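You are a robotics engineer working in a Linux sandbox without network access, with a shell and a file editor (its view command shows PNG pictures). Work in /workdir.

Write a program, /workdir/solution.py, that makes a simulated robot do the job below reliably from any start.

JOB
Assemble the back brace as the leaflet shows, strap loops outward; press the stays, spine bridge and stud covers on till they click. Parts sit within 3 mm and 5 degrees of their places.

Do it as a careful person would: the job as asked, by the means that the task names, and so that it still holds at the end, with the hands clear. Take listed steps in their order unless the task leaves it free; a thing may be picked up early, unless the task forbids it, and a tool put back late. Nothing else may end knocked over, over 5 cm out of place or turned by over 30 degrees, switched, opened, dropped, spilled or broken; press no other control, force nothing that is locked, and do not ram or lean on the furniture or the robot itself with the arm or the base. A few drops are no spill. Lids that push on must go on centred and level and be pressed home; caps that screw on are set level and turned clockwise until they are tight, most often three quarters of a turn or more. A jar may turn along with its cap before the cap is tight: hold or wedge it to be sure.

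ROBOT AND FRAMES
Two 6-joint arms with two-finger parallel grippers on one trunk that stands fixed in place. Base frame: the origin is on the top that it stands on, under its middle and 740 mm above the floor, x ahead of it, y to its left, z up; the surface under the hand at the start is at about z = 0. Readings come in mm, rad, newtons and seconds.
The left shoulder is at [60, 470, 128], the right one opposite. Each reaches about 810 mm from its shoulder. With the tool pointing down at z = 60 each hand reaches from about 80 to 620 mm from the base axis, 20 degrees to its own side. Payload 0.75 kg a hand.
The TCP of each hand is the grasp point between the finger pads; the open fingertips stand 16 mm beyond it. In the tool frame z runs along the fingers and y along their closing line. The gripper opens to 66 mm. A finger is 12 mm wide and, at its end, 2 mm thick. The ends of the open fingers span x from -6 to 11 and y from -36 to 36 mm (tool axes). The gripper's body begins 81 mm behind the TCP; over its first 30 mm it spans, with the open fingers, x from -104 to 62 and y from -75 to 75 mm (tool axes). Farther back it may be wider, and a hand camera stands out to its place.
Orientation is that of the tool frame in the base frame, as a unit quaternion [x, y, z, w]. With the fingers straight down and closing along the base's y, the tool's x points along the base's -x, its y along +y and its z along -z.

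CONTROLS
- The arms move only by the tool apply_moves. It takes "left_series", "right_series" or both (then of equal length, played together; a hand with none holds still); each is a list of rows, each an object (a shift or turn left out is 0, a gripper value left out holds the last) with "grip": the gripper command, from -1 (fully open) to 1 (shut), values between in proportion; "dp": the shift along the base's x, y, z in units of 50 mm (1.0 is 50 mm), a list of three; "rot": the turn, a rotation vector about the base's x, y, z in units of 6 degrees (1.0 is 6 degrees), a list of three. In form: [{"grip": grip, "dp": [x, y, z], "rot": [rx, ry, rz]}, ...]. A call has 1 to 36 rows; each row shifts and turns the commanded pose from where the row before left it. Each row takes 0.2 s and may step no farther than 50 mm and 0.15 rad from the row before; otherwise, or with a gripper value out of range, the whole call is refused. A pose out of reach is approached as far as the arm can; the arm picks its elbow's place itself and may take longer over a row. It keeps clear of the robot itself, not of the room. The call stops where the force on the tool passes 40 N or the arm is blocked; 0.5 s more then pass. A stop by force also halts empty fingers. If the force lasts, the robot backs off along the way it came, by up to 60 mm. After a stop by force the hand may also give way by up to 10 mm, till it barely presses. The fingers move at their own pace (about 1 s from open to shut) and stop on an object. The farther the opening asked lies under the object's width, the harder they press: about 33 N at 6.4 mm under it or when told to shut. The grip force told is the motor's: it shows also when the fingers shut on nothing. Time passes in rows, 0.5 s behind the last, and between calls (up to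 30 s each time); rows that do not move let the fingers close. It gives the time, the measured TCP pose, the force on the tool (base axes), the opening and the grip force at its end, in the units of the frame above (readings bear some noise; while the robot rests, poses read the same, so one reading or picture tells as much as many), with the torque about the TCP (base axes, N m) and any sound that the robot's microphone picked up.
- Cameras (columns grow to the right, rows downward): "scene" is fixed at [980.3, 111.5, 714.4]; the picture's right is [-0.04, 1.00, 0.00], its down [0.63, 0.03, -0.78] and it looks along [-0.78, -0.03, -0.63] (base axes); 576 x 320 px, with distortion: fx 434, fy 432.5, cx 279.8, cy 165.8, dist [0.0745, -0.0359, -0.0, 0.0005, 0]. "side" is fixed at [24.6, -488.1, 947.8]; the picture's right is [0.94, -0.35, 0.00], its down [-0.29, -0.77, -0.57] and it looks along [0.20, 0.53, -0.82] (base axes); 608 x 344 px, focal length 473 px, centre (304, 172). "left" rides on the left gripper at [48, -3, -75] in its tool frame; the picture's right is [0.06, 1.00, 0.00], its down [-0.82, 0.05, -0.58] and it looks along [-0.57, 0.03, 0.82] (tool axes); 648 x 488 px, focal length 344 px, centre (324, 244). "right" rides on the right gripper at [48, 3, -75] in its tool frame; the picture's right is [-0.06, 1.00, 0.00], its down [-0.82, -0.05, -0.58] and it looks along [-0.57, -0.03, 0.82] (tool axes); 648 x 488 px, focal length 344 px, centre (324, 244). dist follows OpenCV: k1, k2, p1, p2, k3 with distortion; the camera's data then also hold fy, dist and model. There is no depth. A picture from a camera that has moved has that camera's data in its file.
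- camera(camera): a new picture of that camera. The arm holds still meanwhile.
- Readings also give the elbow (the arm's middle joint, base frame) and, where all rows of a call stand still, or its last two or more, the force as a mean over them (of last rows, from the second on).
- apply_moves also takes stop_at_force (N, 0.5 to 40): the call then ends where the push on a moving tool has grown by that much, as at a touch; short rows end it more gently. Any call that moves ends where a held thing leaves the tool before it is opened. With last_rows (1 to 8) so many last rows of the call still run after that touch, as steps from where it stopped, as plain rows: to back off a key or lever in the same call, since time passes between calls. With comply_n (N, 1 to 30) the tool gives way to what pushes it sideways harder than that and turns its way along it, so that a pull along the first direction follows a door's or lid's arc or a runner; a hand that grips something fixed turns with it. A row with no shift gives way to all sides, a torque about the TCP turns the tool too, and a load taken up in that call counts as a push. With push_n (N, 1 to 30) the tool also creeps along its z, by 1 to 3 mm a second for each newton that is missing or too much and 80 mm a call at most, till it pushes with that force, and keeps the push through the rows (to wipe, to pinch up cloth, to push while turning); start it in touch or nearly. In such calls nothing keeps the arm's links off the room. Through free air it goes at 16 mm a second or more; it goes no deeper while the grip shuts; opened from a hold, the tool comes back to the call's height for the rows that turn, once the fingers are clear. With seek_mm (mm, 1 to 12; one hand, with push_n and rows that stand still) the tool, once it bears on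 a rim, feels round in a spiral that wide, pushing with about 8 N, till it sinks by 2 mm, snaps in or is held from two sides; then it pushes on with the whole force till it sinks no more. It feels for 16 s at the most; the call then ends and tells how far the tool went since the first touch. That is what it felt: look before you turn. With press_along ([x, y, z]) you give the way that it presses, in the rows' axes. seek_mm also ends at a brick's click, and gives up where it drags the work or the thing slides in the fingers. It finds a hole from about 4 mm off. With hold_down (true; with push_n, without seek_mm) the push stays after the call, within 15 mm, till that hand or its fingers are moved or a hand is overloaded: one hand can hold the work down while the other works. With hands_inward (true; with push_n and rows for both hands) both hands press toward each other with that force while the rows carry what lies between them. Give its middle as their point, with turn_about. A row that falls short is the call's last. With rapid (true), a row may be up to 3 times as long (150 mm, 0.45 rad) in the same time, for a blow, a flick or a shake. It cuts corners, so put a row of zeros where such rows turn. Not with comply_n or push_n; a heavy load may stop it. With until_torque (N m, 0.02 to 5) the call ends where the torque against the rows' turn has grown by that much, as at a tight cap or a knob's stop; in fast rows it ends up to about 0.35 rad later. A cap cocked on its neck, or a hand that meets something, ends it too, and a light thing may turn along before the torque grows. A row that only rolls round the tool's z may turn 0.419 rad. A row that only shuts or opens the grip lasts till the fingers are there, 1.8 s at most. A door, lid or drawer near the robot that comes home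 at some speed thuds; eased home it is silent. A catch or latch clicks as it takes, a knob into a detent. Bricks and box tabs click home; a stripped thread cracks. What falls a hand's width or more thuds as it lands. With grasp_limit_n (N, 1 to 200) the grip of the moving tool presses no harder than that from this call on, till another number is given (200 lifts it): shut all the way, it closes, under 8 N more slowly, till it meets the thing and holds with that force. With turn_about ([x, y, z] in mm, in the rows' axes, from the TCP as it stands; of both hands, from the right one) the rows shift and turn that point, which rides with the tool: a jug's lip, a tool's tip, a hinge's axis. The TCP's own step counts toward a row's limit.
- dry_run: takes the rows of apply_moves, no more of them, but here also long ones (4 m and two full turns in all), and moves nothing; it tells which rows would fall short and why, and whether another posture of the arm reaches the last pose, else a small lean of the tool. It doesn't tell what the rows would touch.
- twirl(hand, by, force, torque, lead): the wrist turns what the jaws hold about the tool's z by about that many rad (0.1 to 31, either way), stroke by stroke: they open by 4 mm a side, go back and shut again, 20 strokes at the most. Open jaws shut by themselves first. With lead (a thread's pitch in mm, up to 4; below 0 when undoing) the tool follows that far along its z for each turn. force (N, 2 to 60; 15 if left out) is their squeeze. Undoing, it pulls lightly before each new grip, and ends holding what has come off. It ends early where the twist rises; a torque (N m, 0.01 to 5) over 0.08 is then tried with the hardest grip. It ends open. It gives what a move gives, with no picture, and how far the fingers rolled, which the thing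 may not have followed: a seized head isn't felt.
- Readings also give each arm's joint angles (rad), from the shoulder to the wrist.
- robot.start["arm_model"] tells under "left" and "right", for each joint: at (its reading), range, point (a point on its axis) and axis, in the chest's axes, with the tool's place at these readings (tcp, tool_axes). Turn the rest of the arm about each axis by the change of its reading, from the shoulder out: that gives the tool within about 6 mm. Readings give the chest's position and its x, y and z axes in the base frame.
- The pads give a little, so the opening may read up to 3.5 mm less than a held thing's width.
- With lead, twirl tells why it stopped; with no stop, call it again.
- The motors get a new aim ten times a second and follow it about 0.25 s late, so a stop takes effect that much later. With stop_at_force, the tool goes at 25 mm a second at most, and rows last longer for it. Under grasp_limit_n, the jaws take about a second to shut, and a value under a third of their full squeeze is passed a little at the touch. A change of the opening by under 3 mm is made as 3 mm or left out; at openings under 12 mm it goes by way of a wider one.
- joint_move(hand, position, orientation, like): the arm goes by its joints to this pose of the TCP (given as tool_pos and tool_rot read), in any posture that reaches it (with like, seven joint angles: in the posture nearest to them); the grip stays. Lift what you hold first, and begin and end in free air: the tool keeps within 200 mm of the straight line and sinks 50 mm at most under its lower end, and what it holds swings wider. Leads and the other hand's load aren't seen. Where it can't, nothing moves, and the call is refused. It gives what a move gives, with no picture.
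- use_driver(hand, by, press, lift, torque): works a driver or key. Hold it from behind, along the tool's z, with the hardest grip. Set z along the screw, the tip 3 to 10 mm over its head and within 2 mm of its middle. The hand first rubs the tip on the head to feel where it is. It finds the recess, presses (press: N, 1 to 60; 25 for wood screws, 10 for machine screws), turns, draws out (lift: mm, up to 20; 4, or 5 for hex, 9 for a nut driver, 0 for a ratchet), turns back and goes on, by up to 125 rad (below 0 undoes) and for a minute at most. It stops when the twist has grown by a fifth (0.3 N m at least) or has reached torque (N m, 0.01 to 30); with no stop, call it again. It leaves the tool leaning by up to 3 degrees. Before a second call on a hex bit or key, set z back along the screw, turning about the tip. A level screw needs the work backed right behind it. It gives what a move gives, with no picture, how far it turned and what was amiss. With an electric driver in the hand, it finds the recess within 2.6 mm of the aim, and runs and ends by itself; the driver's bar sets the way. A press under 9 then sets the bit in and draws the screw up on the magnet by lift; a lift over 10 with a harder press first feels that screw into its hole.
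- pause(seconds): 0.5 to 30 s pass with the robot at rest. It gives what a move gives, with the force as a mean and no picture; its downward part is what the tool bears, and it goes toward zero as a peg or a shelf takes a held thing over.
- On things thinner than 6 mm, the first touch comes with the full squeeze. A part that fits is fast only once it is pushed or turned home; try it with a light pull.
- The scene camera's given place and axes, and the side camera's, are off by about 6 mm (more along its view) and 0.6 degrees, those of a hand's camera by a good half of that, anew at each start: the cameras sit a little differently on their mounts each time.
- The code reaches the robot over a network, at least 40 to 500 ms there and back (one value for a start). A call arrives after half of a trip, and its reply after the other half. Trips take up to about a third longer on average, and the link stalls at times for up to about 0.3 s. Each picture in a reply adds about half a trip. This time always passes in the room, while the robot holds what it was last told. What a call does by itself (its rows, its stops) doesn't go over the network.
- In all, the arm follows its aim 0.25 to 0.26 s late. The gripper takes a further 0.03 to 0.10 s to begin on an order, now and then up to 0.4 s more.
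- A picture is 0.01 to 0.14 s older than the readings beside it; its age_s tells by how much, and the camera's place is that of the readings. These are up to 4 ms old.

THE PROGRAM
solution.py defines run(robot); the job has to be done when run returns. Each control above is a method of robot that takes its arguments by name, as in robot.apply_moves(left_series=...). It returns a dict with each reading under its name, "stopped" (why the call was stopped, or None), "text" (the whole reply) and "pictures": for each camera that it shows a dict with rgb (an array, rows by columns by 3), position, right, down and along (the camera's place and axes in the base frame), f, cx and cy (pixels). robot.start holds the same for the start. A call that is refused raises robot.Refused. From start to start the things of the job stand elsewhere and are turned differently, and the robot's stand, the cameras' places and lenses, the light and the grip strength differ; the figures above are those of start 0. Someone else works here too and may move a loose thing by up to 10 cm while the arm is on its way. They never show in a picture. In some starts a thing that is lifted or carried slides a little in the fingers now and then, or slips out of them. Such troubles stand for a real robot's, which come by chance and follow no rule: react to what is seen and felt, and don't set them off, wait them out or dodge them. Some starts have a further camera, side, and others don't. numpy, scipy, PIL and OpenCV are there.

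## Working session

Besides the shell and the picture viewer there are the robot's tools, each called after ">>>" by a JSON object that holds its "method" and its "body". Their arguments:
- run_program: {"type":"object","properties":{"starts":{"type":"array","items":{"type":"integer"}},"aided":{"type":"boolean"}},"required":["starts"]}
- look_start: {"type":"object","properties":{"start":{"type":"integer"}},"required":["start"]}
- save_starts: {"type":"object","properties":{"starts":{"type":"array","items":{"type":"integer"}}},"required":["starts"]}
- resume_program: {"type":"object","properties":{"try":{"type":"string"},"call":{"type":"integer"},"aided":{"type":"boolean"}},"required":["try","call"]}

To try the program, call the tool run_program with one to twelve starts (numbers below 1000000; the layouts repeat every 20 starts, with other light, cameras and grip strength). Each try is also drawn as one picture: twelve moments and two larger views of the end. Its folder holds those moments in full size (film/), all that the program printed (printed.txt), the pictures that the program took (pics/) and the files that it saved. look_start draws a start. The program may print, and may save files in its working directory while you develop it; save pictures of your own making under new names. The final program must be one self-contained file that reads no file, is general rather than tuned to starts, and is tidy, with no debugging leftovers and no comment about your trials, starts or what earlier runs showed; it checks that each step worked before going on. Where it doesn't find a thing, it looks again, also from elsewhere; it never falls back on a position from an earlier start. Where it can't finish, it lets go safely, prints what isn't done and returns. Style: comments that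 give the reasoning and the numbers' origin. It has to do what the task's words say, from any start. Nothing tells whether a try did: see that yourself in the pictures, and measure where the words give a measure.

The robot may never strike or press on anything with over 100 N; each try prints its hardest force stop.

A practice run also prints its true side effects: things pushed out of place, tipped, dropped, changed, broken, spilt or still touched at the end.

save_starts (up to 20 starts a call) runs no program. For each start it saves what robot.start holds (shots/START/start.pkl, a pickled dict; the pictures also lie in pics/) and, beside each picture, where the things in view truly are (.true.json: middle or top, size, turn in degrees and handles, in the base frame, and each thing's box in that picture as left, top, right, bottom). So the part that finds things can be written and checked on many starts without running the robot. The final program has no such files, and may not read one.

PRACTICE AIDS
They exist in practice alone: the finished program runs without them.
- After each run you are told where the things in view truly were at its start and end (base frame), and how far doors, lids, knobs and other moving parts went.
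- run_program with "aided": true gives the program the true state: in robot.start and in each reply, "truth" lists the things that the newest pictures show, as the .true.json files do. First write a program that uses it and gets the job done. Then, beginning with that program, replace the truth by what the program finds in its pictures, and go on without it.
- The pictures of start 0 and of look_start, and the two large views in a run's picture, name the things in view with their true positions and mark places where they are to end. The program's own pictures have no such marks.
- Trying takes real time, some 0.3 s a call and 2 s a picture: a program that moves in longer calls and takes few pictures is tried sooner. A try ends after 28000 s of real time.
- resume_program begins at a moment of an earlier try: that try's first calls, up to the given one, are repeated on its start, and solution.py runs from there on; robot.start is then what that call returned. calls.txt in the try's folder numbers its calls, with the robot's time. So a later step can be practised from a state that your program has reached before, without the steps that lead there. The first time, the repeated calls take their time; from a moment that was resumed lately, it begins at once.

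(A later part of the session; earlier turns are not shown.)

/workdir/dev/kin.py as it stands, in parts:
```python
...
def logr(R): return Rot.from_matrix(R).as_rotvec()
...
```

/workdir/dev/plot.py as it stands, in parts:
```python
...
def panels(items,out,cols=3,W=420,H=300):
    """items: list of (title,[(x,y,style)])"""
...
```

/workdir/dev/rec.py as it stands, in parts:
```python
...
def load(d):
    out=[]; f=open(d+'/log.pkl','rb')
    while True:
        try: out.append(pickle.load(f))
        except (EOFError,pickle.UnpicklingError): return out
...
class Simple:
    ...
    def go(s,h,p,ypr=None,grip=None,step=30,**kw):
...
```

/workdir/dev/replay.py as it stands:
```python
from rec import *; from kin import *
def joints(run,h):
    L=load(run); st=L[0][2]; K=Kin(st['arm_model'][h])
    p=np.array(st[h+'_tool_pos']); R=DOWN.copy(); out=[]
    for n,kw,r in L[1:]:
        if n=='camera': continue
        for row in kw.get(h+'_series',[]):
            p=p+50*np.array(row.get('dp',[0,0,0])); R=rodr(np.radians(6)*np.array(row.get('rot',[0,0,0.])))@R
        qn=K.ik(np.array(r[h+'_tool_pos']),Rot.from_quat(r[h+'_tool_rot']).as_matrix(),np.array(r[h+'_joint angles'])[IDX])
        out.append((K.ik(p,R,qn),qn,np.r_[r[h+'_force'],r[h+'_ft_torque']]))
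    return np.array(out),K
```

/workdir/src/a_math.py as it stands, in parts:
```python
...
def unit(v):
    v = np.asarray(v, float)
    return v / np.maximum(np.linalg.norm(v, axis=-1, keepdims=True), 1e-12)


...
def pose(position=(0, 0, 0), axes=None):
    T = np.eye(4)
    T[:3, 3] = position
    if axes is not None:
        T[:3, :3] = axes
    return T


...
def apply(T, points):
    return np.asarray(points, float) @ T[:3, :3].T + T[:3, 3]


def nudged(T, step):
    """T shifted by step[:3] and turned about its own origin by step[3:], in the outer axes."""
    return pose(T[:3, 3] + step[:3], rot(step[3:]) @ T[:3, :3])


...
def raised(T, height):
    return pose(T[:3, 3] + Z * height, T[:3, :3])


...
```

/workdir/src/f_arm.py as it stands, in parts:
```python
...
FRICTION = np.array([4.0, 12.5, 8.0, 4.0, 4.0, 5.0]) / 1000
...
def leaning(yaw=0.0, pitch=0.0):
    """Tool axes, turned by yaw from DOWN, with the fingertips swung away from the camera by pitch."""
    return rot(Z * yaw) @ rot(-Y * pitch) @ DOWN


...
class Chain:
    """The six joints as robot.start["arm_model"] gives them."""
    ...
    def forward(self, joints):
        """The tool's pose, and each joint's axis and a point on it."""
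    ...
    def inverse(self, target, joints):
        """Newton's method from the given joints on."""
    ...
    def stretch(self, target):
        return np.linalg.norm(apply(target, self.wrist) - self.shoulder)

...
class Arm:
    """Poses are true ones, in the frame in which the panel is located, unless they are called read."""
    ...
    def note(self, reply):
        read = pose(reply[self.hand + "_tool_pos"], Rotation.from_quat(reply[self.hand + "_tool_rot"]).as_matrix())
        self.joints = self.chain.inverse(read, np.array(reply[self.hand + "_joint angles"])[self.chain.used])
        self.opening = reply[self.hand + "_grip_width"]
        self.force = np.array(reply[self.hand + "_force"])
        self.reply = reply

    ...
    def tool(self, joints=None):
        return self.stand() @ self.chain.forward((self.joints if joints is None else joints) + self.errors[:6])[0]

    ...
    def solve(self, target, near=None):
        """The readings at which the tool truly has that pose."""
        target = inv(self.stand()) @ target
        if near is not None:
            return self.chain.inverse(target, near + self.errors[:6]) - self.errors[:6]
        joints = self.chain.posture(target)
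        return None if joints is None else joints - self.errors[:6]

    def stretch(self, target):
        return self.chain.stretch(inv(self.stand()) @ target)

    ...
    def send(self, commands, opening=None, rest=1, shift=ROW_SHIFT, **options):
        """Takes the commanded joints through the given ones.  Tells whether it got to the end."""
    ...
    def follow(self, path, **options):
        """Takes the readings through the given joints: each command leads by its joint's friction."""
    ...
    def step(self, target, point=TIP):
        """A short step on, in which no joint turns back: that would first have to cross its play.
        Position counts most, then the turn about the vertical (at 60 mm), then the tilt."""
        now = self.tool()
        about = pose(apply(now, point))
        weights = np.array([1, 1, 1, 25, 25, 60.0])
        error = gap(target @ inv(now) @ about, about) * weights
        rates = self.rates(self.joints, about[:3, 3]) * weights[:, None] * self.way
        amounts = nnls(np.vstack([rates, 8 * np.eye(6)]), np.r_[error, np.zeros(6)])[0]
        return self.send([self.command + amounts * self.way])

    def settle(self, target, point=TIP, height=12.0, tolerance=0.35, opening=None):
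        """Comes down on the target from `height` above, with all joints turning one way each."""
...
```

```bash
cd /workdir && cat > /tmp/h.py <<'EOF'
import sys; sys.path.insert(0,'dev')
from core import *; from rec import load
np.set_printoptions(precision=1,suppress=True,linewidth=220,floatmode='fixed',sign=' ')
L=load('runs/007_start0'); st=L[0][2]; h='left'; K=Chain(st['arm_model'][h],np.array(st['chest position']))
rd=lambda r:K.inverse(pose(r[h+'_tool_pos'],Rotation.from_quat(r[h+'_tool_rot']).as_matrix()),np.array(r[h+'_joint angles'])[K.used])
q=rd(st); c=q-SAG; aim=K.forward(c)[0]
f=lambda v:' '.join('%5.1f'%a for a in v)
for i,(n,kw,r) in enumerate(L[1:]):
    if h+'_series' not in kw: continue
    a0=aim
    for row in kw[h+'_series']: aim=nudged(aim,np.r_[50*np.array(row.get('dp',[0,0,0])),6*DEG*np.array(row.get('rot',[0,0,0]))])
    qn=rd(r); cn=K.inverse(aim,qn)
    if 10<i<62 and abs(cn-c).max()<.1: print(i,'dc',f((cn-c)*1e3),'| dq-dc',f((qn-q-cn+c)*1e3),'| o',f((qn-cn)*1e3),'| dp',f(gap(aim,a0)[:3]),'e',f(gap(K.forward(qn)[0],K.forward(q)[0])[:3]-gap(aim,a0)[:3]))
    q,c=qn,cn
EOF
python /tmp/h.py
```

```text
12 dc  -6.9  17.2  69.1  -8.1 -90.5  10.3 | dq-dc  -3.9  -7.3  -2.9   5.7  -1.5   3.0 | o  -5.9  -2.3   1.1   5.5  19.1  -4.6 | dp   2.7   1.9 -28.3 e   1.2  -0.2   4.4
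13 dc   4.3  10.0   5.7  -2.7  -9.4   6.8 | dq-dc   1.1  -1.5   2.4   0.2  -5.5   1.3 | o  -4.9  -3.8   3.5   5.8  13.6  -3.2 | dp  -1.5  -1.2  -6.6 e  -0.3  -0.8   0.2
14 dc   0.5   4.9   7.5  -4.0  -4.6   5.4 | dq-dc  -0.2   4.6  -6.8   3.1  12.7  -2.6 | o  -5.1   0.8  -3.3   8.9  26.3  -5.8 | dp  -0.3   1.3  -4.6 e  -0.6   0.6  -0.6
15 dc   1.1  -0.0   6.5  -4.4 -11.4   4.4 | dq-dc   1.7   1.3  -2.3   0.7  -1.8  -3.9 | o  -3.3   2.1  -5.6   9.6  24.5  -9.7 | dp   0.2  -0.5  -1.6 e  -0.3  -1.4   0.1
16 dc   1.0  -0.0   2.8  -8.4  -0.0   9.2 | dq-dc   1.8  -0.2   0.3  -6.7  -2.5   7.8 | o  -1.5   1.9  -5.3   2.8  22.1  -1.9 | dp   0.5   1.0  -0.5 e   0.5  -0.4   0.4
17 dc   1.5   0.0   2.2  -2.6   0.0   0.0 | dq-dc  -1.9   0.7   4.3   3.9  -1.7   0.2 | o  -3.4   2.6  -1.1   6.7  20.3  -1.6 | dp  -0.5   0.3  -0.6 e  -0.3   1.0  -1.8
18 dc   1.9   0.0  -0.0  -3.9  -1.8   0.5 | dq-dc  -1.5   1.4   0.6  -1.8   1.1  -3.8 | o  -4.9   3.9  -0.4   4.9  21.4  -5.5 | dp  -0.0  -0.6   0.2 e   0.7   1.0  -0.8
19 dc   1.9   0.0   3.7   0.0  -7.2   6.4 | dq-dc  -2.1  -0.5  -2.9   3.6  -0.4  -6.8 | o  -7.0   3.4  -3.3   8.5  21.0 -12.3 | dp  -0.8  -1.0  -1.0 e   0.8  -0.4   1.0
20 dc   0.3   0.9   8.8  -0.0  -8.5   6.2 | dq-dc  -0.0  -0.3   0.7  -1.4  -1.1  -2.7 | o  -7.1   3.1  -2.6   7.1  19.9 -15.0 | dp  -0.7   0.5  -3.0 e   0.2   0.1   0.0
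22 dc   2.3  48.2  68.0  -9.2 -93.1  20.4 | dq-dc  -8.1 -23.4  -4.4   4.5  -7.0  -5.9 | o  -3.7   1.3   1.3   6.1  18.8  -5.7 | dp  -0.6  -1.3 -42.8 e   3.6   0.4  13.0
23 dc   1.7   5.9   7.0  -2.9  -7.3   7.5 | dq-dc  -0.8  -0.5  -0.4   1.5  -4.2  -3.4 | o  -4.5   0.8   0.9   7.6  14.7  -9.1 | dp  -0.7   0.2  -4.8 e   0.5  -0.7   0.4
24 dc   2.1   4.3   9.7  -4.5  -5.5   9.2 | dq-dc  -1.3   1.8  -6.7  -1.5   4.7   2.9 | o  -5.8   2.6  -5.8   6.1  19.4  -6.2 | dp  -1.2   1.2  -4.9 e   1.3  -0.2   1.2
25 dc   2.5   0.5  10.9  -1.5  -8.8   1.1 | dq-dc   0.8  -0.2   3.7  -0.6  -0.9   1.8 | o  -5.0   2.4  -2.1   5.5  18.5  -4.4 | dp  -1.7   0.4  -3.4 e  -0.7   0.5  -1.0
26 dc   5.8  -0.0   0.0 -17.1  -1.8  11.6 | dq-dc   1.3   0.8  -0.1   0.4   4.0  -0.3 | o  -3.6   3.1  -2.2   5.9  22.4  -4.7 | dp   0.5  -0.7   0.8 e  -0.9   0.3  -0.5
27 dc   1.5   0.0  -0.0  -7.6  -2.8   5.6 | dq-dc  -0.6   0.8   0.3   2.2  -2.6  -1.8 | o  -4.2   3.9  -1.9   8.1  19.9  -6.5 | dp   0.8  -0.3   0.4 e   0.1  -0.4  -0.5
28 dc  -0.0   0.7   3.2  -1.2  -2.7   2.2 | dq-dc  -0.1  -0.7   5.3   1.0  -2.8  -0.6 | o  -4.3   3.2   3.4   9.2  17.1  -7.1 | dp  -0.1   0.4  -1.2 e  -0.7   0.7  -1.3
29 dc   0.0   1.9   0.0  -1.9  -5.0   2.7 | dq-dc   0.2  -1.8   0.6   1.8   4.4  -2.3 | o  -4.1   1.4   4.0  10.9  21.5  -9.4 | dp   0.7  -0.7  -0.7 e  -0.8   0.7   0.5
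30 dc  -0.0   5.2   0.8  -2.6  -7.2   3.6 | dq-dc  -0.1  -4.0   0.6  -4.6  -0.6   0.4 | o  -4.2  -2.6   4.6   6.4  20.8  -9.0 | dp   0.8  -0.7  -2.5 e   0.8   0.3   2.0
32 dc  -3.2  15.0  71.9  -8.0 -89.6  20.8 | dq-dc   0.8  -4.5  -9.8   0.8  -1.8  -6.4 | o  -6.9  -3.4   7.4   4.5  14.7  -7.3 | dp   2.2   0.2 -28.8 e   0.8  -2.3   5.7
33 dc   3.5  10.3   8.7   0.0  -6.3   8.5 | dq-dc  -1.4  -0.1  -0.0   1.7  -0.6  -3.9 | o  -8.3  -3.5   7.3   6.2  14.1 -11.3 | dp  -2.2  -0.2  -8.3 e   0.4   0.2   0.1
34 dc   2.7   3.7   8.9  -4.1  -7.8   9.3 | dq-dc  -0.2   0.7  -4.6   2.8   4.6  -3.1 | o  -8.5  -2.8   2.7   8.9  18.7 -14.4 | dp  -1.1   0.1  -4.5 e  -0.1  -0.3   0.9
35 dc   1.1   1.0   9.3  -4.6  -9.0   6.3 | dq-dc  -0.9  -0.1   2.5   3.6  -3.5  -4.9 | o  -9.4  -2.9   5.2  12.5  15.2 -19.2 | dp  -0.2   0.5  -3.1 e  -0.2  -0.1  -0.8
36 dc   0.9   0.6   3.6  -4.4  -4.4   7.0 | dq-dc   1.5   1.0  -1.9  -6.6   2.6   9.3 | o  -7.8  -1.9   3.4   5.9  17.7 -10.0 | dp   0.2   0.1  -1.2 e   0.4   0.2   0.3
37 dc   1.6   0.0   8.3  -2.6  -9.8  -0.0 | dq-dc   0.6  -0.3   1.5   1.4   1.2   4.7 | o  -7.3  -2.2   4.8   7.3  18.9  -5.2 | dp  -0.5  -0.2  -2.3 e  -0.8   0.2  -0.4
38 dc   0.3   0.0   6.5  -4.8 -10.9   0.0 | dq-dc   0.4   0.3  10.5  -2.2 -13.6   2.0 | o  -6.8  -1.9  15.4   5.1   5.4  -3.2 | dp   0.7  -0.2  -1.6 e  -0.1   0.0  -3.1
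40 dc  -0.8  46.1  53.4   7.2 -91.2 -14.1 | dq-dc -18.4 -30.0  11.3   6.3  -1.0 -20.5 | o  -9.2  -9.0  13.6  -6.9  11.7  -2.5 | dp   2.4  -3.8 -37.9 e   4.7   6.9  11.6
41 dc  11.3  12.8   6.3  -0.0  -8.7   7.6 | dq-dc   2.0   1.9  -0.1  -1.3   0.8   5.0 | o  -7.2  -7.1  13.5  -8.1  12.5   2.5 | dp  -4.8  -3.1  -8.3 e  -0.7  -0.3  -0.9
42 dc  -0.0   2.7   7.8  -2.1  -8.7  -0.0 | dq-dc   0.7   2.2  -9.0   2.1   4.9   0.4 | o  -6.5  -4.8   4.5  -6.0  17.4   2.8 | dp   0.0   0.7  -3.6 e   0.3  -1.6   1.6
43 dc   0.0   0.0  13.0  -3.0  -8.7  -0.0 | dq-dc   0.3   0.6   2.2   1.9  -2.8  -0.4 | o  -6.2  -4.2   6.7  -4.1  14.6   2.4 | dp  -0.7   1.8  -3.9 e  -0.4  -0.2  -0.9
44 dc  -0.0  -0.0   0.0  -2.2  -0.9   0.4 | dq-dc   0.2  -0.4   1.7   2.3  -0.4  -0.3 | o  -6.0  -4.6   8.4  -1.9  14.2   2.1 | dp   0.4   0.1  -0.0 e  -0.6  -0.0  -0.3
45 dc   0.0   0.0  -0.0  -2.6  -2.0   0.5 | dq-dc   3.9   1.2   0.8  -8.1   1.2   1.1 | o  -2.1  -3.4   9.2 -10.0  15.5   3.2 | dp   0.6  -0.0   0.0 e  -0.7   0.2  -1.0
46 dc  -0.0  -0.0   0.0  -1.8  -2.7   5.5 | dq-dc   0.3   0.6  -0.7   1.8   2.7  -5.2 | o  -1.9  -2.8   8.5  -8.2  18.2  -2.0 | dp   0.6  -0.2   0.0 e  -0.6   0.0  -0.1
47 dc   0.0   0.5   5.3  -2.3  -9.3   5.2 | dq-dc   1.1   1.2  -3.9  -3.8  -1.4   6.0 | o  -0.8  -1.6   4.6 -12.1  16.8   4.0 | dp   0.6   0.0  -1.7 e   0.9  -0.9   0.6
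48 dc   0.4   1.5   6.2  -0.0  -2.7   0.0 | dq-dc   0.1  -0.3  -0.4  -0.2  -6.3   0.2 | o  -0.7  -1.9   4.2 -12.3  10.5   4.2 | dp  -0.9   0.9  -2.6 e   0.8  -1.1   0.4
50 dc  -5.9  11.6  77.3  -1.8 -93.5  10.7 | dq-dc  -5.5  -9.7  -4.0  -0.4  -7.8   0.4 | o  -9.7  -3.4   1.0   5.8  17.1  -6.9 | dp   2.0   1.0 -28.8 e   3.7  -0.6   6.6
51 dc   6.6  10.0  16.3  -7.3  -9.2  10.3 | dq-dc   0.5   5.2  -9.1   2.0   9.1  -3.4 | o  -9.1   1.8  -8.1   7.9  26.2 -10.3 | dp  -3.0   0.9 -10.0 e  -0.3  -0.6  -0.1
52 dc   1.2   0.0  15.5  -5.4 -14.8   9.0 | dq-dc  -0.3   2.0  -3.6   3.3   3.6  -2.7 | o  -9.4   3.8 -11.7  11.2  29.8 -13.0 | dp  -0.3   0.9  -4.4 e  -0.3  -0.3  -0.1
53 dc   1.3   0.0   7.9  -5.3  -7.5   5.9 | dq-dc   0.7   0.4   6.8   1.0  -5.5   2.5 | o  -8.8   4.2  -4.9  12.2  24.3 -10.5 | dp  -0.0   0.5  -2.1 e  -0.9   0.3  -2.3
54 dc  12.4   0.0  -0.0 -36.5   0.0  20.8 | dq-dc   3.4   1.6   4.3  -1.5  -4.6  -2.8 | o  -5.4   5.8  -0.6  10.7  19.7 -13.3 | dp   0.5  -0.9   1.8 e  -1.4  -0.6  -2.1
55 dc   6.0   0.0  -0.0 -24.8   0.0  20.0 | dq-dc   0.3  -0.8   3.4  -5.0  -2.8   9.9 | o  -5.1   5.0   2.7   5.7  16.9  -3.4 | dp   1.4  -0.0   1.4 e   0.6   0.5  -0.4
56 dc   1.6  -0.0   2.3  -0.0  -0.0   0.0 | dq-dc  -0.6   0.5  -2.9   1.2   2.6  -1.7 | o  -5.7   5.5  -0.1   6.9  19.5  -5.1 | dp  -1.0   0.1  -0.7 e   0.2  -0.1   0.5
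57 dc   0.0   0.0   7.7  -0.0  -7.9  -0.0 | dq-dc   1.3  -1.4  -3.9  -0.7   1.3   0.8 | o  -4.4   4.1  -4.0   6.2  20.7  -4.3 | dp  -0.3   0.3  -2.3 e  -0.1  -1.0   2.0
58 dc   0.0   3.6   7.3  -2.5  -5.7   0.7 | dq-dc  -0.3  -1.6  -0.2   4.1   1.7  -1.6 | o  -4.7   2.5  -4.2  10.2  22.5  -5.8 | dp  -0.1   1.0  -4.0 e  -0.6   0.0   0.7
60 dc   0.6  46.5  51.8  -3.5 -82.9  28.5 | dq-dc -10.4 -32.2  17.1   6.8  -5.9  -7.7 | o  -4.8  -1.9  -6.5  11.4  30.7  -8.5 | dp  -0.4  -3.2 -37.2 e   1.6   5.4  10.1
61 dc   1.7  12.8  15.9 -11.0 -18.6   9.0 | dq-dc  -1.9   0.6  -0.5   3.9  -3.2  -9.3 | o  -6.8  -1.2  -7.0  15.3  27.5 -17.9 | dp  -0.1   1.0 -10.4 e   0.6  -0.4  -0.2
```

```bash
cd /workdir && cat > /tmp/h.py <<'EOF'
import sys; sys.path.insert(0,'dev')
from replay import *; from plot import *
np.set_printoptions(precision=2,suppress=True,linewidth=200)
O,K=joints('runs/005_start0','left')
D=(O[:,1]-O[:,0])*1000; F=O[:,2]; n=np.arange(len(O))
tau=np.array([K.fk(o[1],True)[2].T@np.r_[o[2,:3]/1000,o[2,3:]] for o in O])
panels([('F%s'%'xyzXYZ'[i],[(n,F[:,i],1)]) for i in range(6)]+[('tau%d'%i,[(n,tau[:,i],1)]) for i in range(6)],'/tmp/a.png',H=200)
EOF
python /tmp/h.py
```

```text
(no output)
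```

View /tmp/a.png

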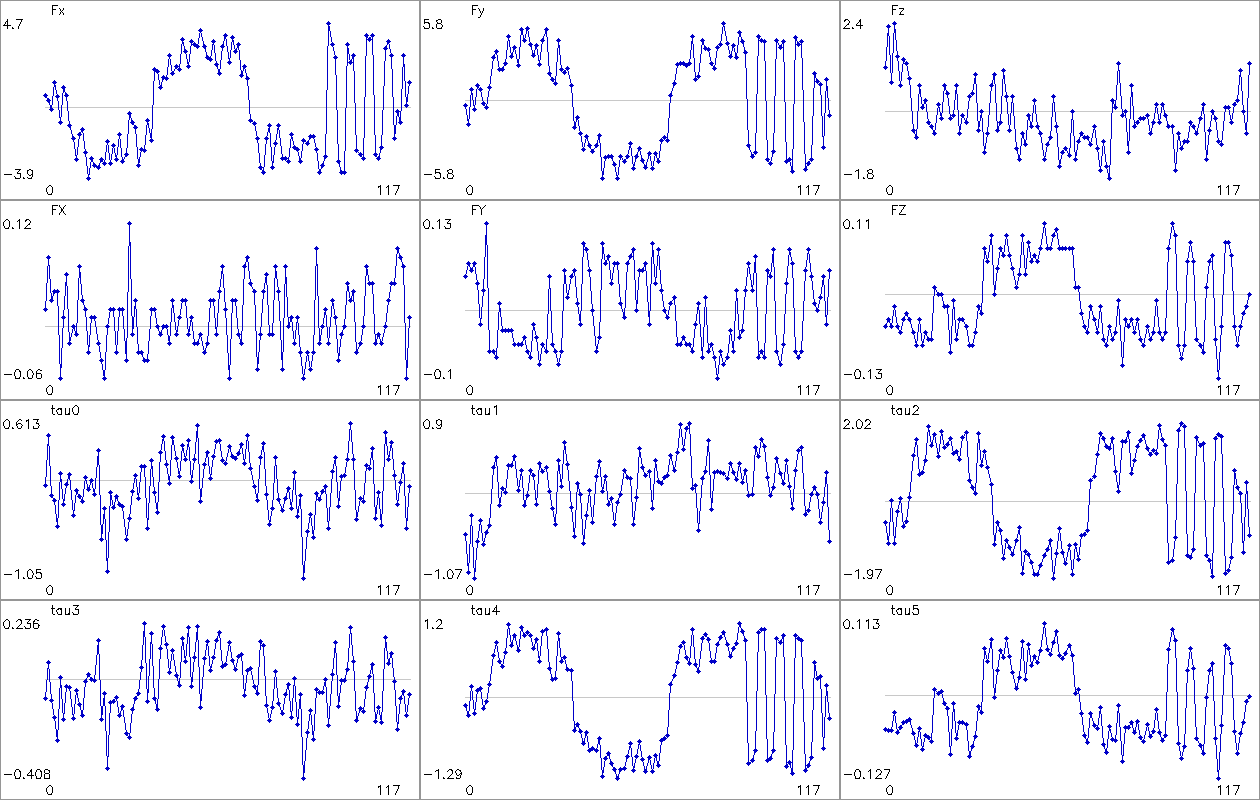

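```bash
cd /workdir && cat > solution.py <<'EOF'
import sys; sys.path.insert(0,'/workdir/dev')
from rec import *; from kin import *
def run(robot):
    S=Simple(robot); h='left'
    S.go(h,[380,140,90],[0,10,0])
    def mv(dp=(0,0,0),w=(0,0,0),n=1): S.robot.apply_moves(left_series=[{'dp':list(np.array(dp)/50),'rot':list(np.array(w)/1000/np.radians(6))}]*n+[{}])
    r=np.array([320,-330,0.]); r/=np.linalg.norm(r); t=np.array([-r[1],r[0],0]); z=np.array([0,0,1.])
    for ax in(r,t,z):
        mv(w=ax*10,n=6)
        for k in range(30): mv(w=ax*1.5)
        mv(w=-ax*105/3,n=3)
    for ax in(r,t,-z):
        mv(dp=ax*4,n=5)
        for k in range(30): mv(dp=ax*0.3)
        mv(dp=-ax*29)
EOF
```

```text
(no output)
```

>>> {"method": "run_program", "body": {"starts": [0], "aided": true}}

```text
start 0: the program ran to its end; ended at 235 s after 193 calls; force stops 0; side effects: none; picture: runs/008_start0/film.png
truly, at the start (base frame, mm): pulley carrier middle [405.0, -128.0, 24.0], turned -90.0 degrees; lace pulley middle [171.0, 56.0, 4.0], turned 90.0 degrees; lace pulley middle [262.0, -242.0, 13.0], turned -96.0 degrees; lace pulley middle [116.0, -140.0, 4.0], turned -172.0 degrees; pulley cover middle [405.0, -215.0, 24.0], turned -90.0 degrees; pulley carrier middle [405.0, 222.0, 24.0], turned -90.0 degrees; lace pulley middle [190.0, -180.0, 13.0], turned 22.0 degrees; lace pulley middle [207.0, -47.0, 13.0], turned 158.0 degrees; lace pulley middle [123.0, -76.0, 4.0], turned -83.0 degrees; pulley cover middle [287.0, -298.0, 20.0], turned -103.0 degrees; short stay middle [405.0, 376.0, 21.0], turned -90.0 degrees; long stay middle [405.0, 420.0, 21.0], turned -90.0 degrees; long stay middle [405.0, 332.0, 21.0], turned -90.0 degrees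; short stay middle [405.0, 288.0, 21.0], turned -90.0 degrees; stud cover middle [153.0, 215.0, 6.0], turned 79.0 degrees; stud cover middle [291.0, 339.0, 15.0], turned -84.0 degrees
truly, at the end (base frame, mm): pulley carrier middle [405.0, -128.0, 24.0], turned -90.0 degrees; lace pulley middle [171.0, 56.0, 4.0], turned 90.0 degrees; lace pulley middle [262.0, -242.0, 13.0], turned -96.0 degrees; lace pulley middle [116.0, -140.0, 4.0], turned -172.0 degrees; pulley cover middle [405.0, -215.0, 24.0], turned -90.0 degrees; pulley carrier middle [405.0, 222.0, 24.0], turned -90.0 degrees; lace pulley middle [190.0, -180.0, 13.0], turned 22.0 degrees; lace pulley middle [207.0, -47.0, 13.0], turned 158.0 degrees; lace pulley middle [123.0, -76.0, 4.0], turned -83.0 degrees; pulley cover middle [287.0, -298.0, 20.0], turned -103.0 degrees; short stay middle [405.0, 376.0, 21.0], turned -90.0 degrees; long stay middle [405.0, 420.0, 21.0], turned -90.0 degrees; long stay middle [405.0, 332.0, 21.0], turned -90.0 degrees; short stay middle [405.0, 288.0, 21.0], turned -90.0 degrees; stud cover middle [153.0, 215.0, 6.0], turned 79.0 degrees; stud cover middle [291.0, 339.0, 15.0], turned -84.0 degrees
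```

```bash
cd /workdir && cat > /tmp/h.py <<'EOF'
import sys; sys.path.insert(0,'dev')
from replay import *; from plot import *
O,K=joints('runs/008_start0','left'); L=load('runs/008_start0'); Q=np.array([np.array(r['left_joint angles'])[IDX] for n,k,r in L[1:]])
r=np.array([320,-330,0.]); r/=np.linalg.norm(r); B=np.array([r,[-r[1],r[0],0],[0,0,1]])
items=[]
for k,name in enumerate(['rot r','rot t','rot z','mv r','mv t','mv -z']):
    o=O[1+32*k:32+32*k]; q=Q[1+32*k:32+32*k]; n=np.arange(31); p0,R0=K.fk(o[0,1])
    P=np.array([B@(K.fk(a[1])[0]-p0) for a in o]); W=np.array([B@logr(K.fk(a[1])[1]@R0.T)*1000 for a in o])
    items+=[(name+' pos rtz',[(n,P[:,i],1) for i in range(3)]),(name+' rot',[(n,W[:,i],1) for i in range(3)]),(name+' q',[(n,(q[:,i]-q[0,i])*1000,1) for i in range(6)])]
panels(items,'/tmp/a.png',H=190)
EOF
python /tmp/h.py
```

```text
(no output)
```

View /tmp/a.png

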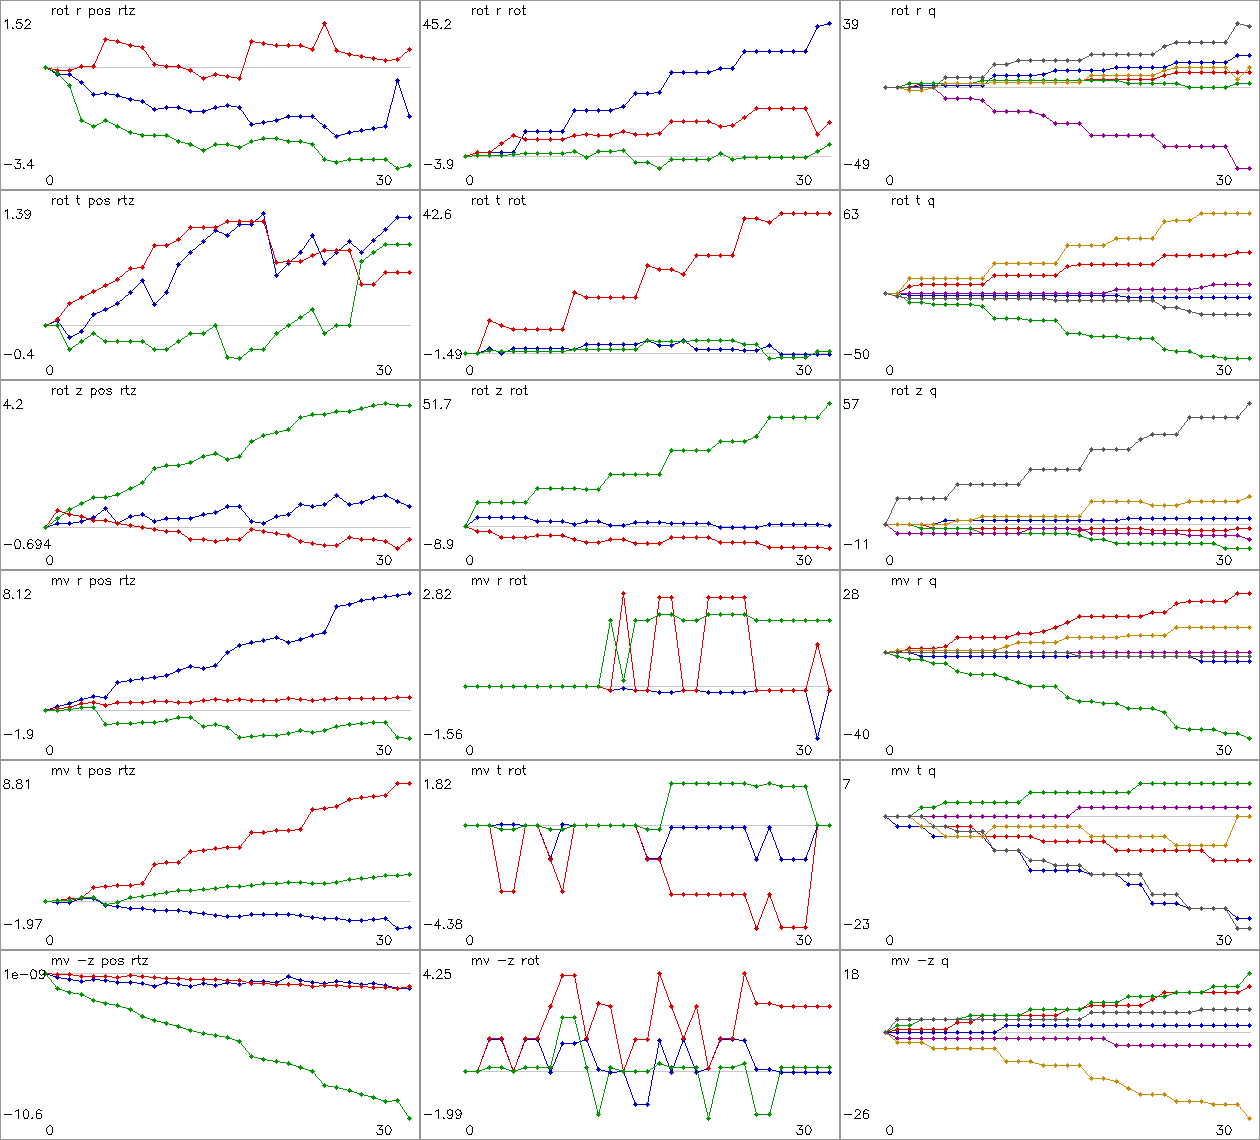

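```bash
cd /workdir && python - <<'EOF'
s=open('src/f_arm.py').read()
s=s.replace("return self.send([self.command + amounts * self.way])","""# The controller ignores changes under 1.5 mm, so the command first draws back within the play.
        return self.send([self.command - 0.8 * FRICTION * self.way, self.command + amounts * self.way])""")
open('src/f_arm.py','w').write(s)
EOF
cat > solution.py <<'EOF'
import sys; sys.path.insert(0,'/workdir/dev')
from core import *; from rec import Rec
import pickle
np.set_printoptions(precision=2,suppress=True,linewidth=200)
def run(robot):
    robot=Rec(robot); rng=np.random.default_rng(1); out=[]
    A={h:Arm(robot,h) for h in('left','right')}
    for h,o in(('left','right'),):
        a=A[h]; b=A[o]; b.follow([b.solve(pose((250,b.side*380,260),leaning()))])
        for i in range(12):
            while True:
                T=pose((rng.uniform(320,440),a.side*rng.uniform(-30,180),90),leaning(rng.choice([0,0,-a.side*1.5]),rng.uniform(0,.35)))
                if a.solve(raised(T,40)) is not None: break
            a.follow([a.solve(raised(T,40))]); n=robot.n
            m=a.settle(T); n=robot.n-n; e=gap(a.tool(),T)[3:]/DEG; ms=[]
            for k in(2,4,6):
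                a.step(raised(T,-k)); ms+=list(apply(a.tool(),TIP)-apply(raised(T,-k),TIP))
            print(h[0],n,round(a.stretch(T)),m,e,np.array(ms)); out.append(np.r_[m,e,ms])
    print(np.sqrt((np.array(out)**2).mean(0)))
    for d in(565,575,585,595):
        a=A['right']; T=pose((60+d*.7,-470+d*.714,60),leaning())
        s=a.chain.stretch(T); st=gap(T,a.aim); print(s,robot.dry_run(right_series=[{'dp':list(st[:3]/50),'rot':list(st[3:]/6/DEG)}])['text'][:100])
EOF
```

```text
(no output)
```

>>> {"method": "run_program", "body": {"starts": [0], "aided": true}}

```text
start 0: the program ran to its end; ended at 178 s after 118 calls; force stops 0; side effects: none; picture: runs/009_start0/film.png
truly, at the start (base frame, mm): pulley carrier middle [405.0, -128.0, 24.0], turned -90.0 degrees; lace pulley middle [171.0, 56.0, 4.0], turned 90.0 degrees; lace pulley middle [262.0, -242.0, 13.0], turned -96.0 degrees; lace pulley middle [116.0, -140.0, 4.0], turned -172.0 degrees; pulley cover middle [405.0, -215.0, 24.0], turned -90.0 degrees; pulley carrier middle [405.0, 222.0, 24.0], turned -90.0 degrees; lace pulley middle [190.0, -180.0, 13.0], turned 22.0 degrees; lace pulley middle [207.0, -47.0, 13.0], turned 158.0 degrees; lace pulley middle [123.0, -76.0, 4.0], turned -83.0 degrees; pulley cover middle [287.0, -298.0, 20.0], turned -103.0 degrees; short stay middle [405.0, 376.0, 21.0], turned -90.0 degrees; long stay middle [405.0, 420.0, 21.0], turned -90.0 degrees; long stay middle [405.0, 332.0, 21.0], turned -90.0 degrees; short stay middle [405.0, 288.0, 21.0], turned -90.0 degrees; stud cover middle [153.0, 215.0, 6.0], turned 79.0 degrees; stud cover middle [291.0, 339.0, 15.0], turned -84.0 degrees
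truly, at the end (base frame, mm): pulley carrier middle [405.0, -128.0, 24.0], turned -90.0 degrees; lace pulley middle [171.0, 56.0, 4.0], turned 90.0 degrees; lace pulley middle [262.0, -242.0, 13.0], turned -96.0 degrees; lace pulley middle [116.0, -140.0, 4.0], turned -172.0 degrees; pulley cover middle [405.0, -215.0, 24.0], turned -90.0 degrees; pulley carrier middle [405.0, 222.0, 24.0], turned -90.0 degrees; lace pulley middle [190.0, -180.0, 13.0], turned 22.0 degrees; lace pulley middle [207.0, -47.0, 13.0], turned 158.0 degrees; lace pulley middle [123.0, -76.0, 4.0], turned -83.0 degrees; pulley cover middle [287.0, -298.0, 20.0], turned -103.0 degrees; short stay middle [405.0, 376.0, 21.0], turned -90.0 degrees; long stay middle [405.0, 420.0, 21.0], turned -90.0 degrees; long stay middle [405.0, 332.0, 21.0], turned -90.0 degrees; short stay middle [405.0, 288.0, 21.0], turned -90.0 degrees; stud cover middle [153.0, 215.0, 6.0], turned 79.0 degrees; stud cover middle [291.0, 339.0, 15.0], turned -84.0 degrees
l 4 423 [-0.09  0.3  -0.3 ] [ 0.02 -0.09 -0.11] [-0.13 -0.73  0.5   1.27  0.37  0.81  0.64  0.43 -0.09]
l 6 500 [ 0.7  -1.44  0.82] [ 0.19 -1.12  0.26] [ 0.27 -1.6   0.52 -0.46 -0.47 -0.88  0.2   0.4   0.72]
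l 5 488 [-0.15  0.23 -2.1 ] [ 0.5  -0.18 -0.28] [-0.15  0.36  0.4   0.01  0.47  0.2   1.55 -0.35 -0.19]
l 6 531 [ 0.73 -0.48 -0.69] [ 0.58 -0.74 -0.03] [ 0.3   0.06 -1.38 -0.4  -0.38 -0.18 -0.36  0.52  1.32]
l 6 504 [-0.46  0.51 -0.97] [ 1.19 -0.08 -0.07] [ 1.45 -2.1   1.81 -0.01  0.14  0.13  1.01  0.12  0.32]
l 6 525 [-1.12 -0.39 -1.56] [ 1.41 -2.09 -0.16] [-1.18 -0.72 -1.56  0.12  0.54  0.65  0.02 -0.49  0.84]
l 6 483 [ 1.2   0.17 -0.39] [ 0.17 -0.17  0.38] [-1.33 -1.39 -0.59 -1.2  -0.25 -0.98  0.36  1.3   0.13]
l 5 529 [-0.16  0.05 -1.59] [ 0.38 -0.43  0.18] [-0.16 -0.05  0.31 -0.22  0.5   0.82 -1.28  1.25 -1.36]
l 4 433 [ 0.15 -0.14 -1.  ] [-0.12 -0.08  0.34] [-0.69 -0.88  0.38  0.51 -0.86  1.07 -0.39 -0.16 -0.03]
l 5 473 [-0.32 -0.14 -1.4 ] [0.23 0.   0.02] [-0.75  0.09 -2.   -1.29  0.87 -1.2  -0.89  0.03  0.6 ]
l 6 448 [-0.97  0.52 -0.67] [ 0.7  -1.09 -0.01] [ 0.06 -1.34  0.54  0.06 -1.01  1.44 -0.54  0.52 -0.76]
l 6 489 [ 0.15  1.06 -4.16] [ 0.7  -0.2  -0.08] [ 0.67  0.96 -2.26 -0.71  0.21 -0.36  1.18 -1.88  1.43]
[0.65 0.6  1.64 0.66 0.8  0.2  0.76 1.06 1.24 0.7  0.57 0.83 0.84 0.82 0.81]
579.9531019920495 every row is in reach
589.6950338251994 every row is in reach
599.4454308158547 every row is in reach
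609.203886505912 right hand would fall short: row 1 (row 1: the arm is stretched; short by 3.0 mm and 0.0 rad; no cle
```

```bash
cd /workdir && cat > solution.py <<'EOF'
import sys; sys.path.insert(0,'/workdir/dev')
from core import *; from rec import Rec
import pickle,time
np.set_printoptions(precision=2,suppress=True,linewidth=200)
def run(robot):
    robot=Rec(robot); out=[]
    a=Arm(robot,'left'); a.follow([a.solve(pose((380,140,120),leaning(0,.17)))])
    def jm(c):
        T=a.chain.forward(c)[0]; like=np.zeros(7); like[a.chain.used]=c
        r=robot.joint_move(hand='left',position=list(T[:3,3]),orientation=list(Rotation.from_matrix(T[:3,:3]).as_quat()),like=list(like)); a.note(r)
        out.append((c.copy(),a.joints.copy(),np.array(r['left_joint angles'])[a.chain.used],r['t'])); return r
    c=a.command.copy(); d=np.array([1,1,-1,1,1,1.])*1e-3; t=time.time()
    for s in(1,-1):
        for i in range(36): c=c+s*d*1.4; r=jm(c)
    print(time.time()-t,r['text'][:300])
    for i in range(20): jm(c+d*50*(i%2))
    pickle.dump(out,open('out.pkl','wb'))
EOF
```

```text
(no output)
```

>>> {"method": "run_program", "body": {"starts": [0], "aided": true}}

```text
start 0: the program ran to its end; ended at 93 s after 93 calls; force stops 0; side effects: none; picture: runs/010_start0/film.png
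truly, at the start (base frame, mm): pulley carrier middle [405.0, -128.0, 24.0], turned -90.0 degrees; lace pulley middle [171.0, 56.0, 4.0], turned 90.0 degrees; lace pulley middle [262.0, -242.0, 13.0], turned -96.0 degrees; lace pulley middle [116.0, -140.0, 4.0], turned -172.0 degrees; pulley cover middle [405.0, -215.0, 24.0], turned -90.0 degrees; pulley carrier middle [405.0, 222.0, 24.0], turned -90.0 degrees; lace pulley middle [190.0, -180.0, 13.0], turned 22.0 degrees; lace pulley middle [207.0, -47.0, 13.0], turned 158.0 degrees; lace pulley middle [123.0, -76.0, 4.0], turned -83.0 degrees; pulley cover middle [287.0, -298.0, 20.0], turned -103.0 degrees; short stay middle [405.0, 376.0, 21.0], turned -90.0 degrees; long stay middle [405.0, 420.0, 21.0], turned -90.0 degrees; long stay middle [405.0, 332.0, 21.0], turned -90.0 degrees; short stay middle [405.0, 288.0, 21.0], turned -90.0 degrees; stud cover middle [153.0, 215.0, 6.0], turned 79.0 degrees; stud cover middle [291.0, 339.0, 15.0], turned -84.0 degrees
truly, at the end (base frame, mm): pulley carrier middle [405.0, -128.0, 24.0], turned -90.0 degrees; lace pulley middle [171.0, 56.0, 4.0], turned 90.0 degrees; lace pulley middle [262.0, -242.0, 13.0], turned -96.0 degrees; lace pulley middle [116.0, -140.0, 4.0], turned -172.0 degrees; pulley cover middle [405.0, -215.0, 24.0], turned -90.0 degrees; pulley carrier middle [405.0, 222.0, 24.0], turned -90.0 degrees; lace pulley middle [190.0, -180.0, 13.0], turned 22.0 degrees; lace pulley middle [207.0, -47.0, 13.0], turned 158.0 degrees; lace pulley middle [123.0, -76.0, 4.0], turned -83.0 degrees; pulley cover middle [287.0, -298.0, 20.0], turned -103.0 degrees; short stay middle [405.0, 376.0, 21.0], turned -90.0 degrees; long stay middle [405.0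, 420.0, 21.0], turned -90.0 degrees; long stay middle [405.0, 332.0, 21.0], turned -90.0 degrees; short stay middle [405.0, 288.0, 21.0], turned -90.0 degrees; stud cover middle [153.0, 215.0, 6.0], turned 79.0 degrees; stud cover middle [291.0, 339.0, 15.0], turned -84.0 degrees
50.404698610305786 t: 72.6
left_tool_pos: [379.4, 140.5, 101.2]
left_tool_rot: [-0.001, 0.997, 0.009, 0.079]
left_force: [4.2, -4.5, -0.3]
left_ft_torque: [0.06, 0.07, -0.01]
left_grip_width: 66.0
left_grip_force: 0.0
left_joint angles: [0.857, 0.335, 0.0, 1.552, -0.141, 1.168, 0.909]
left_elbow: [160.9, 353.1, 392.0]
```

```bash
cd /workdir && cat > /tmp/h.py <<'EOF'
import sys,pickle; sys.path.insert(0,'dev')
from plot import *
o=pickle.load(open('runs/010_start0/out.pkl','rb')); C,Q,J=(np.array([a[i] for a in o])*1000 for i in range(3)); n=np.arange(len(o))
print(np.diff([a[3] for a in o]).round(1))
panels([('j%d'%i,[(n,Q[:,i]-C[:,i],1),(n,J[:,i]-C[:,i],1)]) for i in range(6)],'/tmp/a.png',H=230)
EOF
python /tmp/h.py
```

```text
[0.9 1.  1.  1.  1.  1.  1.  0.9 1.  1.  0.9 1.  1.  0.9 1.1 0.9 1.  1.
 0.9 1.  0.9 1.  1.  1.  0.9 1.  0.9 1.  1.  1.  1.  1.  0.9 1.  0.9 1.1
 1.1 1.  1.  1.  0.9 1.  0.9 1.  1.  0.9 1.  0.9 1.  0.9 1.  1.  0.9 1.1
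 1.  0.9 1.1 1.  0.9 1.  1.  0.9 1.1 0.9 1.  1.  1.  1.  0.9 1.  1.  0.9
 1.1 1.  1.  1.  1.1 1.  1.1 1.  1.  1.  1.1 1.2 1.  1.  1.  1.1 1.  1.
 1.1]
```

View /tmp/a.png

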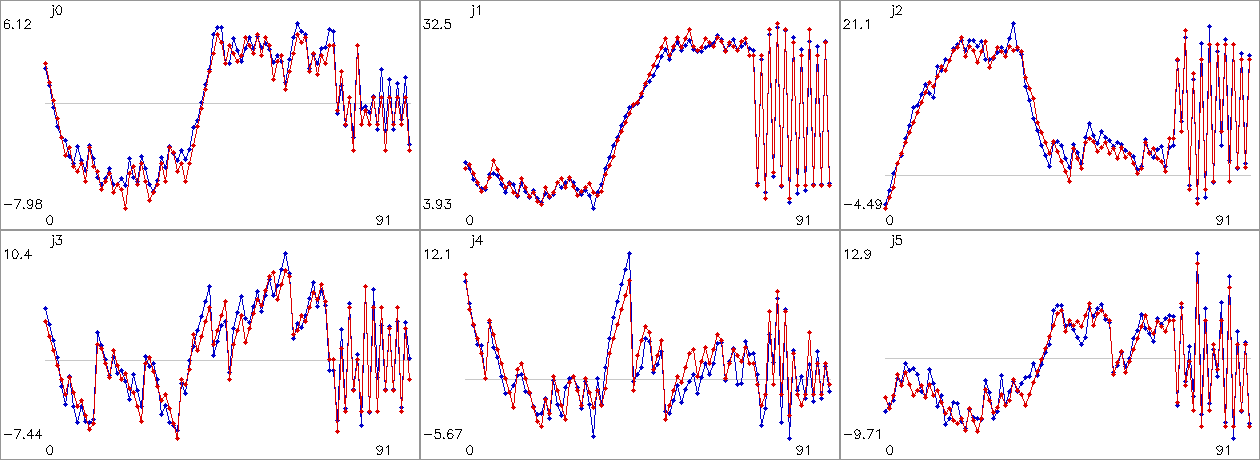

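```bash
cd /workdir && sed -i 's/^SAG = .*/SAG = np.array([0.0, 18.0, 10.0, 0.0, 1.0, 0.0]) \/ 1000/; s/^FRICTION = .*/FRICTION = np.array([4.5, 11.5, 7.0, 4.0, 2.5, 5.0]) \/ 1000/' src/f_arm.py && cat > solution.py <<'EOF'
import sys; sys.path.insert(0,'/workdir/dev')
from core import *; from rec import Rec
import pickle,time
np.set_printoptions(precision=2,suppress=True,linewidth=200)
def run(robot):
    robot=Rec(robot); rng=np.random.default_rng(1); out={}
    a=Arm(robot,'left'); b=Arm(robot,'right'); b.follow([b.solve(pose((250,b.side*380,260),leaning()))])
    c=a.solve(pose((380,140,150),leaning(0,.17))); T=a.chain.forward(c)[0]
    a.note(robot.joint_move(hand='left',position=list(T[:3,3]),orientation=list(Rotation.from_matrix(T[:3,:3]).as_quat()),like=list(np.insert(c,2,0)))); a.command=c; a.aim=T
    def shift(ds,rest=1):
        rows=[{'dp':list(d/50)} for d in ds]+[{}]*rest
        a.note(robot.apply_moves(left_series=rows)); a.aim=pose(a.aim[:3,3]+sum(ds),a.aim[:3,:3]); a.command=a.chain.inverse(a.aim,a.command)
    for i in range(10):
        while True:
            T=pose((rng.uniform(320,440),a.side*rng.uniform(-30,180),90),leaning(rng.choice([0,0,-a.side*1.5]),rng.uniform(0,.35)))
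            if a.solve(raised(T,40)) is not None: break
        r=unit((T[:3,3]-a.chain.shoulder)*[1,1,0]); t=np.cross(Z,r); B=np.array([r,t,Z])
        for v in(1,2,3):
            spare={1:3*r+3*t,2:0*r,3:3*r}[v]
            a.follow([a.solve(pose(spare*2.5)@raised(T,32)),a.solve(pose(spare*1.5)@raised(T,22))],rest=0)
            a.follow([a.solve(pose(spare)@raised(T,12))],shift=1.5)
            es=[]; s=0; w=2.3
            for k in range(9):
                e=B@(apply(T,TIP)-apply(a.tool(),TIP)); es.append(e); d=np.zeros(2)
                if k<6:
                    if v==1: d=np.minimum(e[:2],0)*(0.6 if k<2 else 0.85)
                    if v==2: d=e[:2]
                    if v==3:
                        d[0]=min(e[0],0)*(0.6 if k<2 else 0.85)
                        if k: s=np.clip(s+last-(es[-2][1]-e[1]),-w,w)
                        d[1]=e[1]+np.sign(e[1])*w*0.75-s if abs(e[1])>0.25 else -s*0.7
                        last=d[1]
                dz=-1.8
                if k<8: shift([d@B[:2]/2+Z*dz/4]*2+[Z*dz/4]*2)
            es=np.array(es); out.setdefault(v,[]).append(es); print(v,' '.join('%4.1f'%x for x in es[:,0]),'|',' '.join('%4.1f'%x for x in es[:,1]),'|',' '.join('%4.1f'%x for x in es[::2,2]),gap(a.tool(),T)[3:]/DEG)
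    for v in out: print(v,np.sqrt((np.array(out[v])**2).mean(0)).T[:2])
EOF
```

```text
(no output)
```

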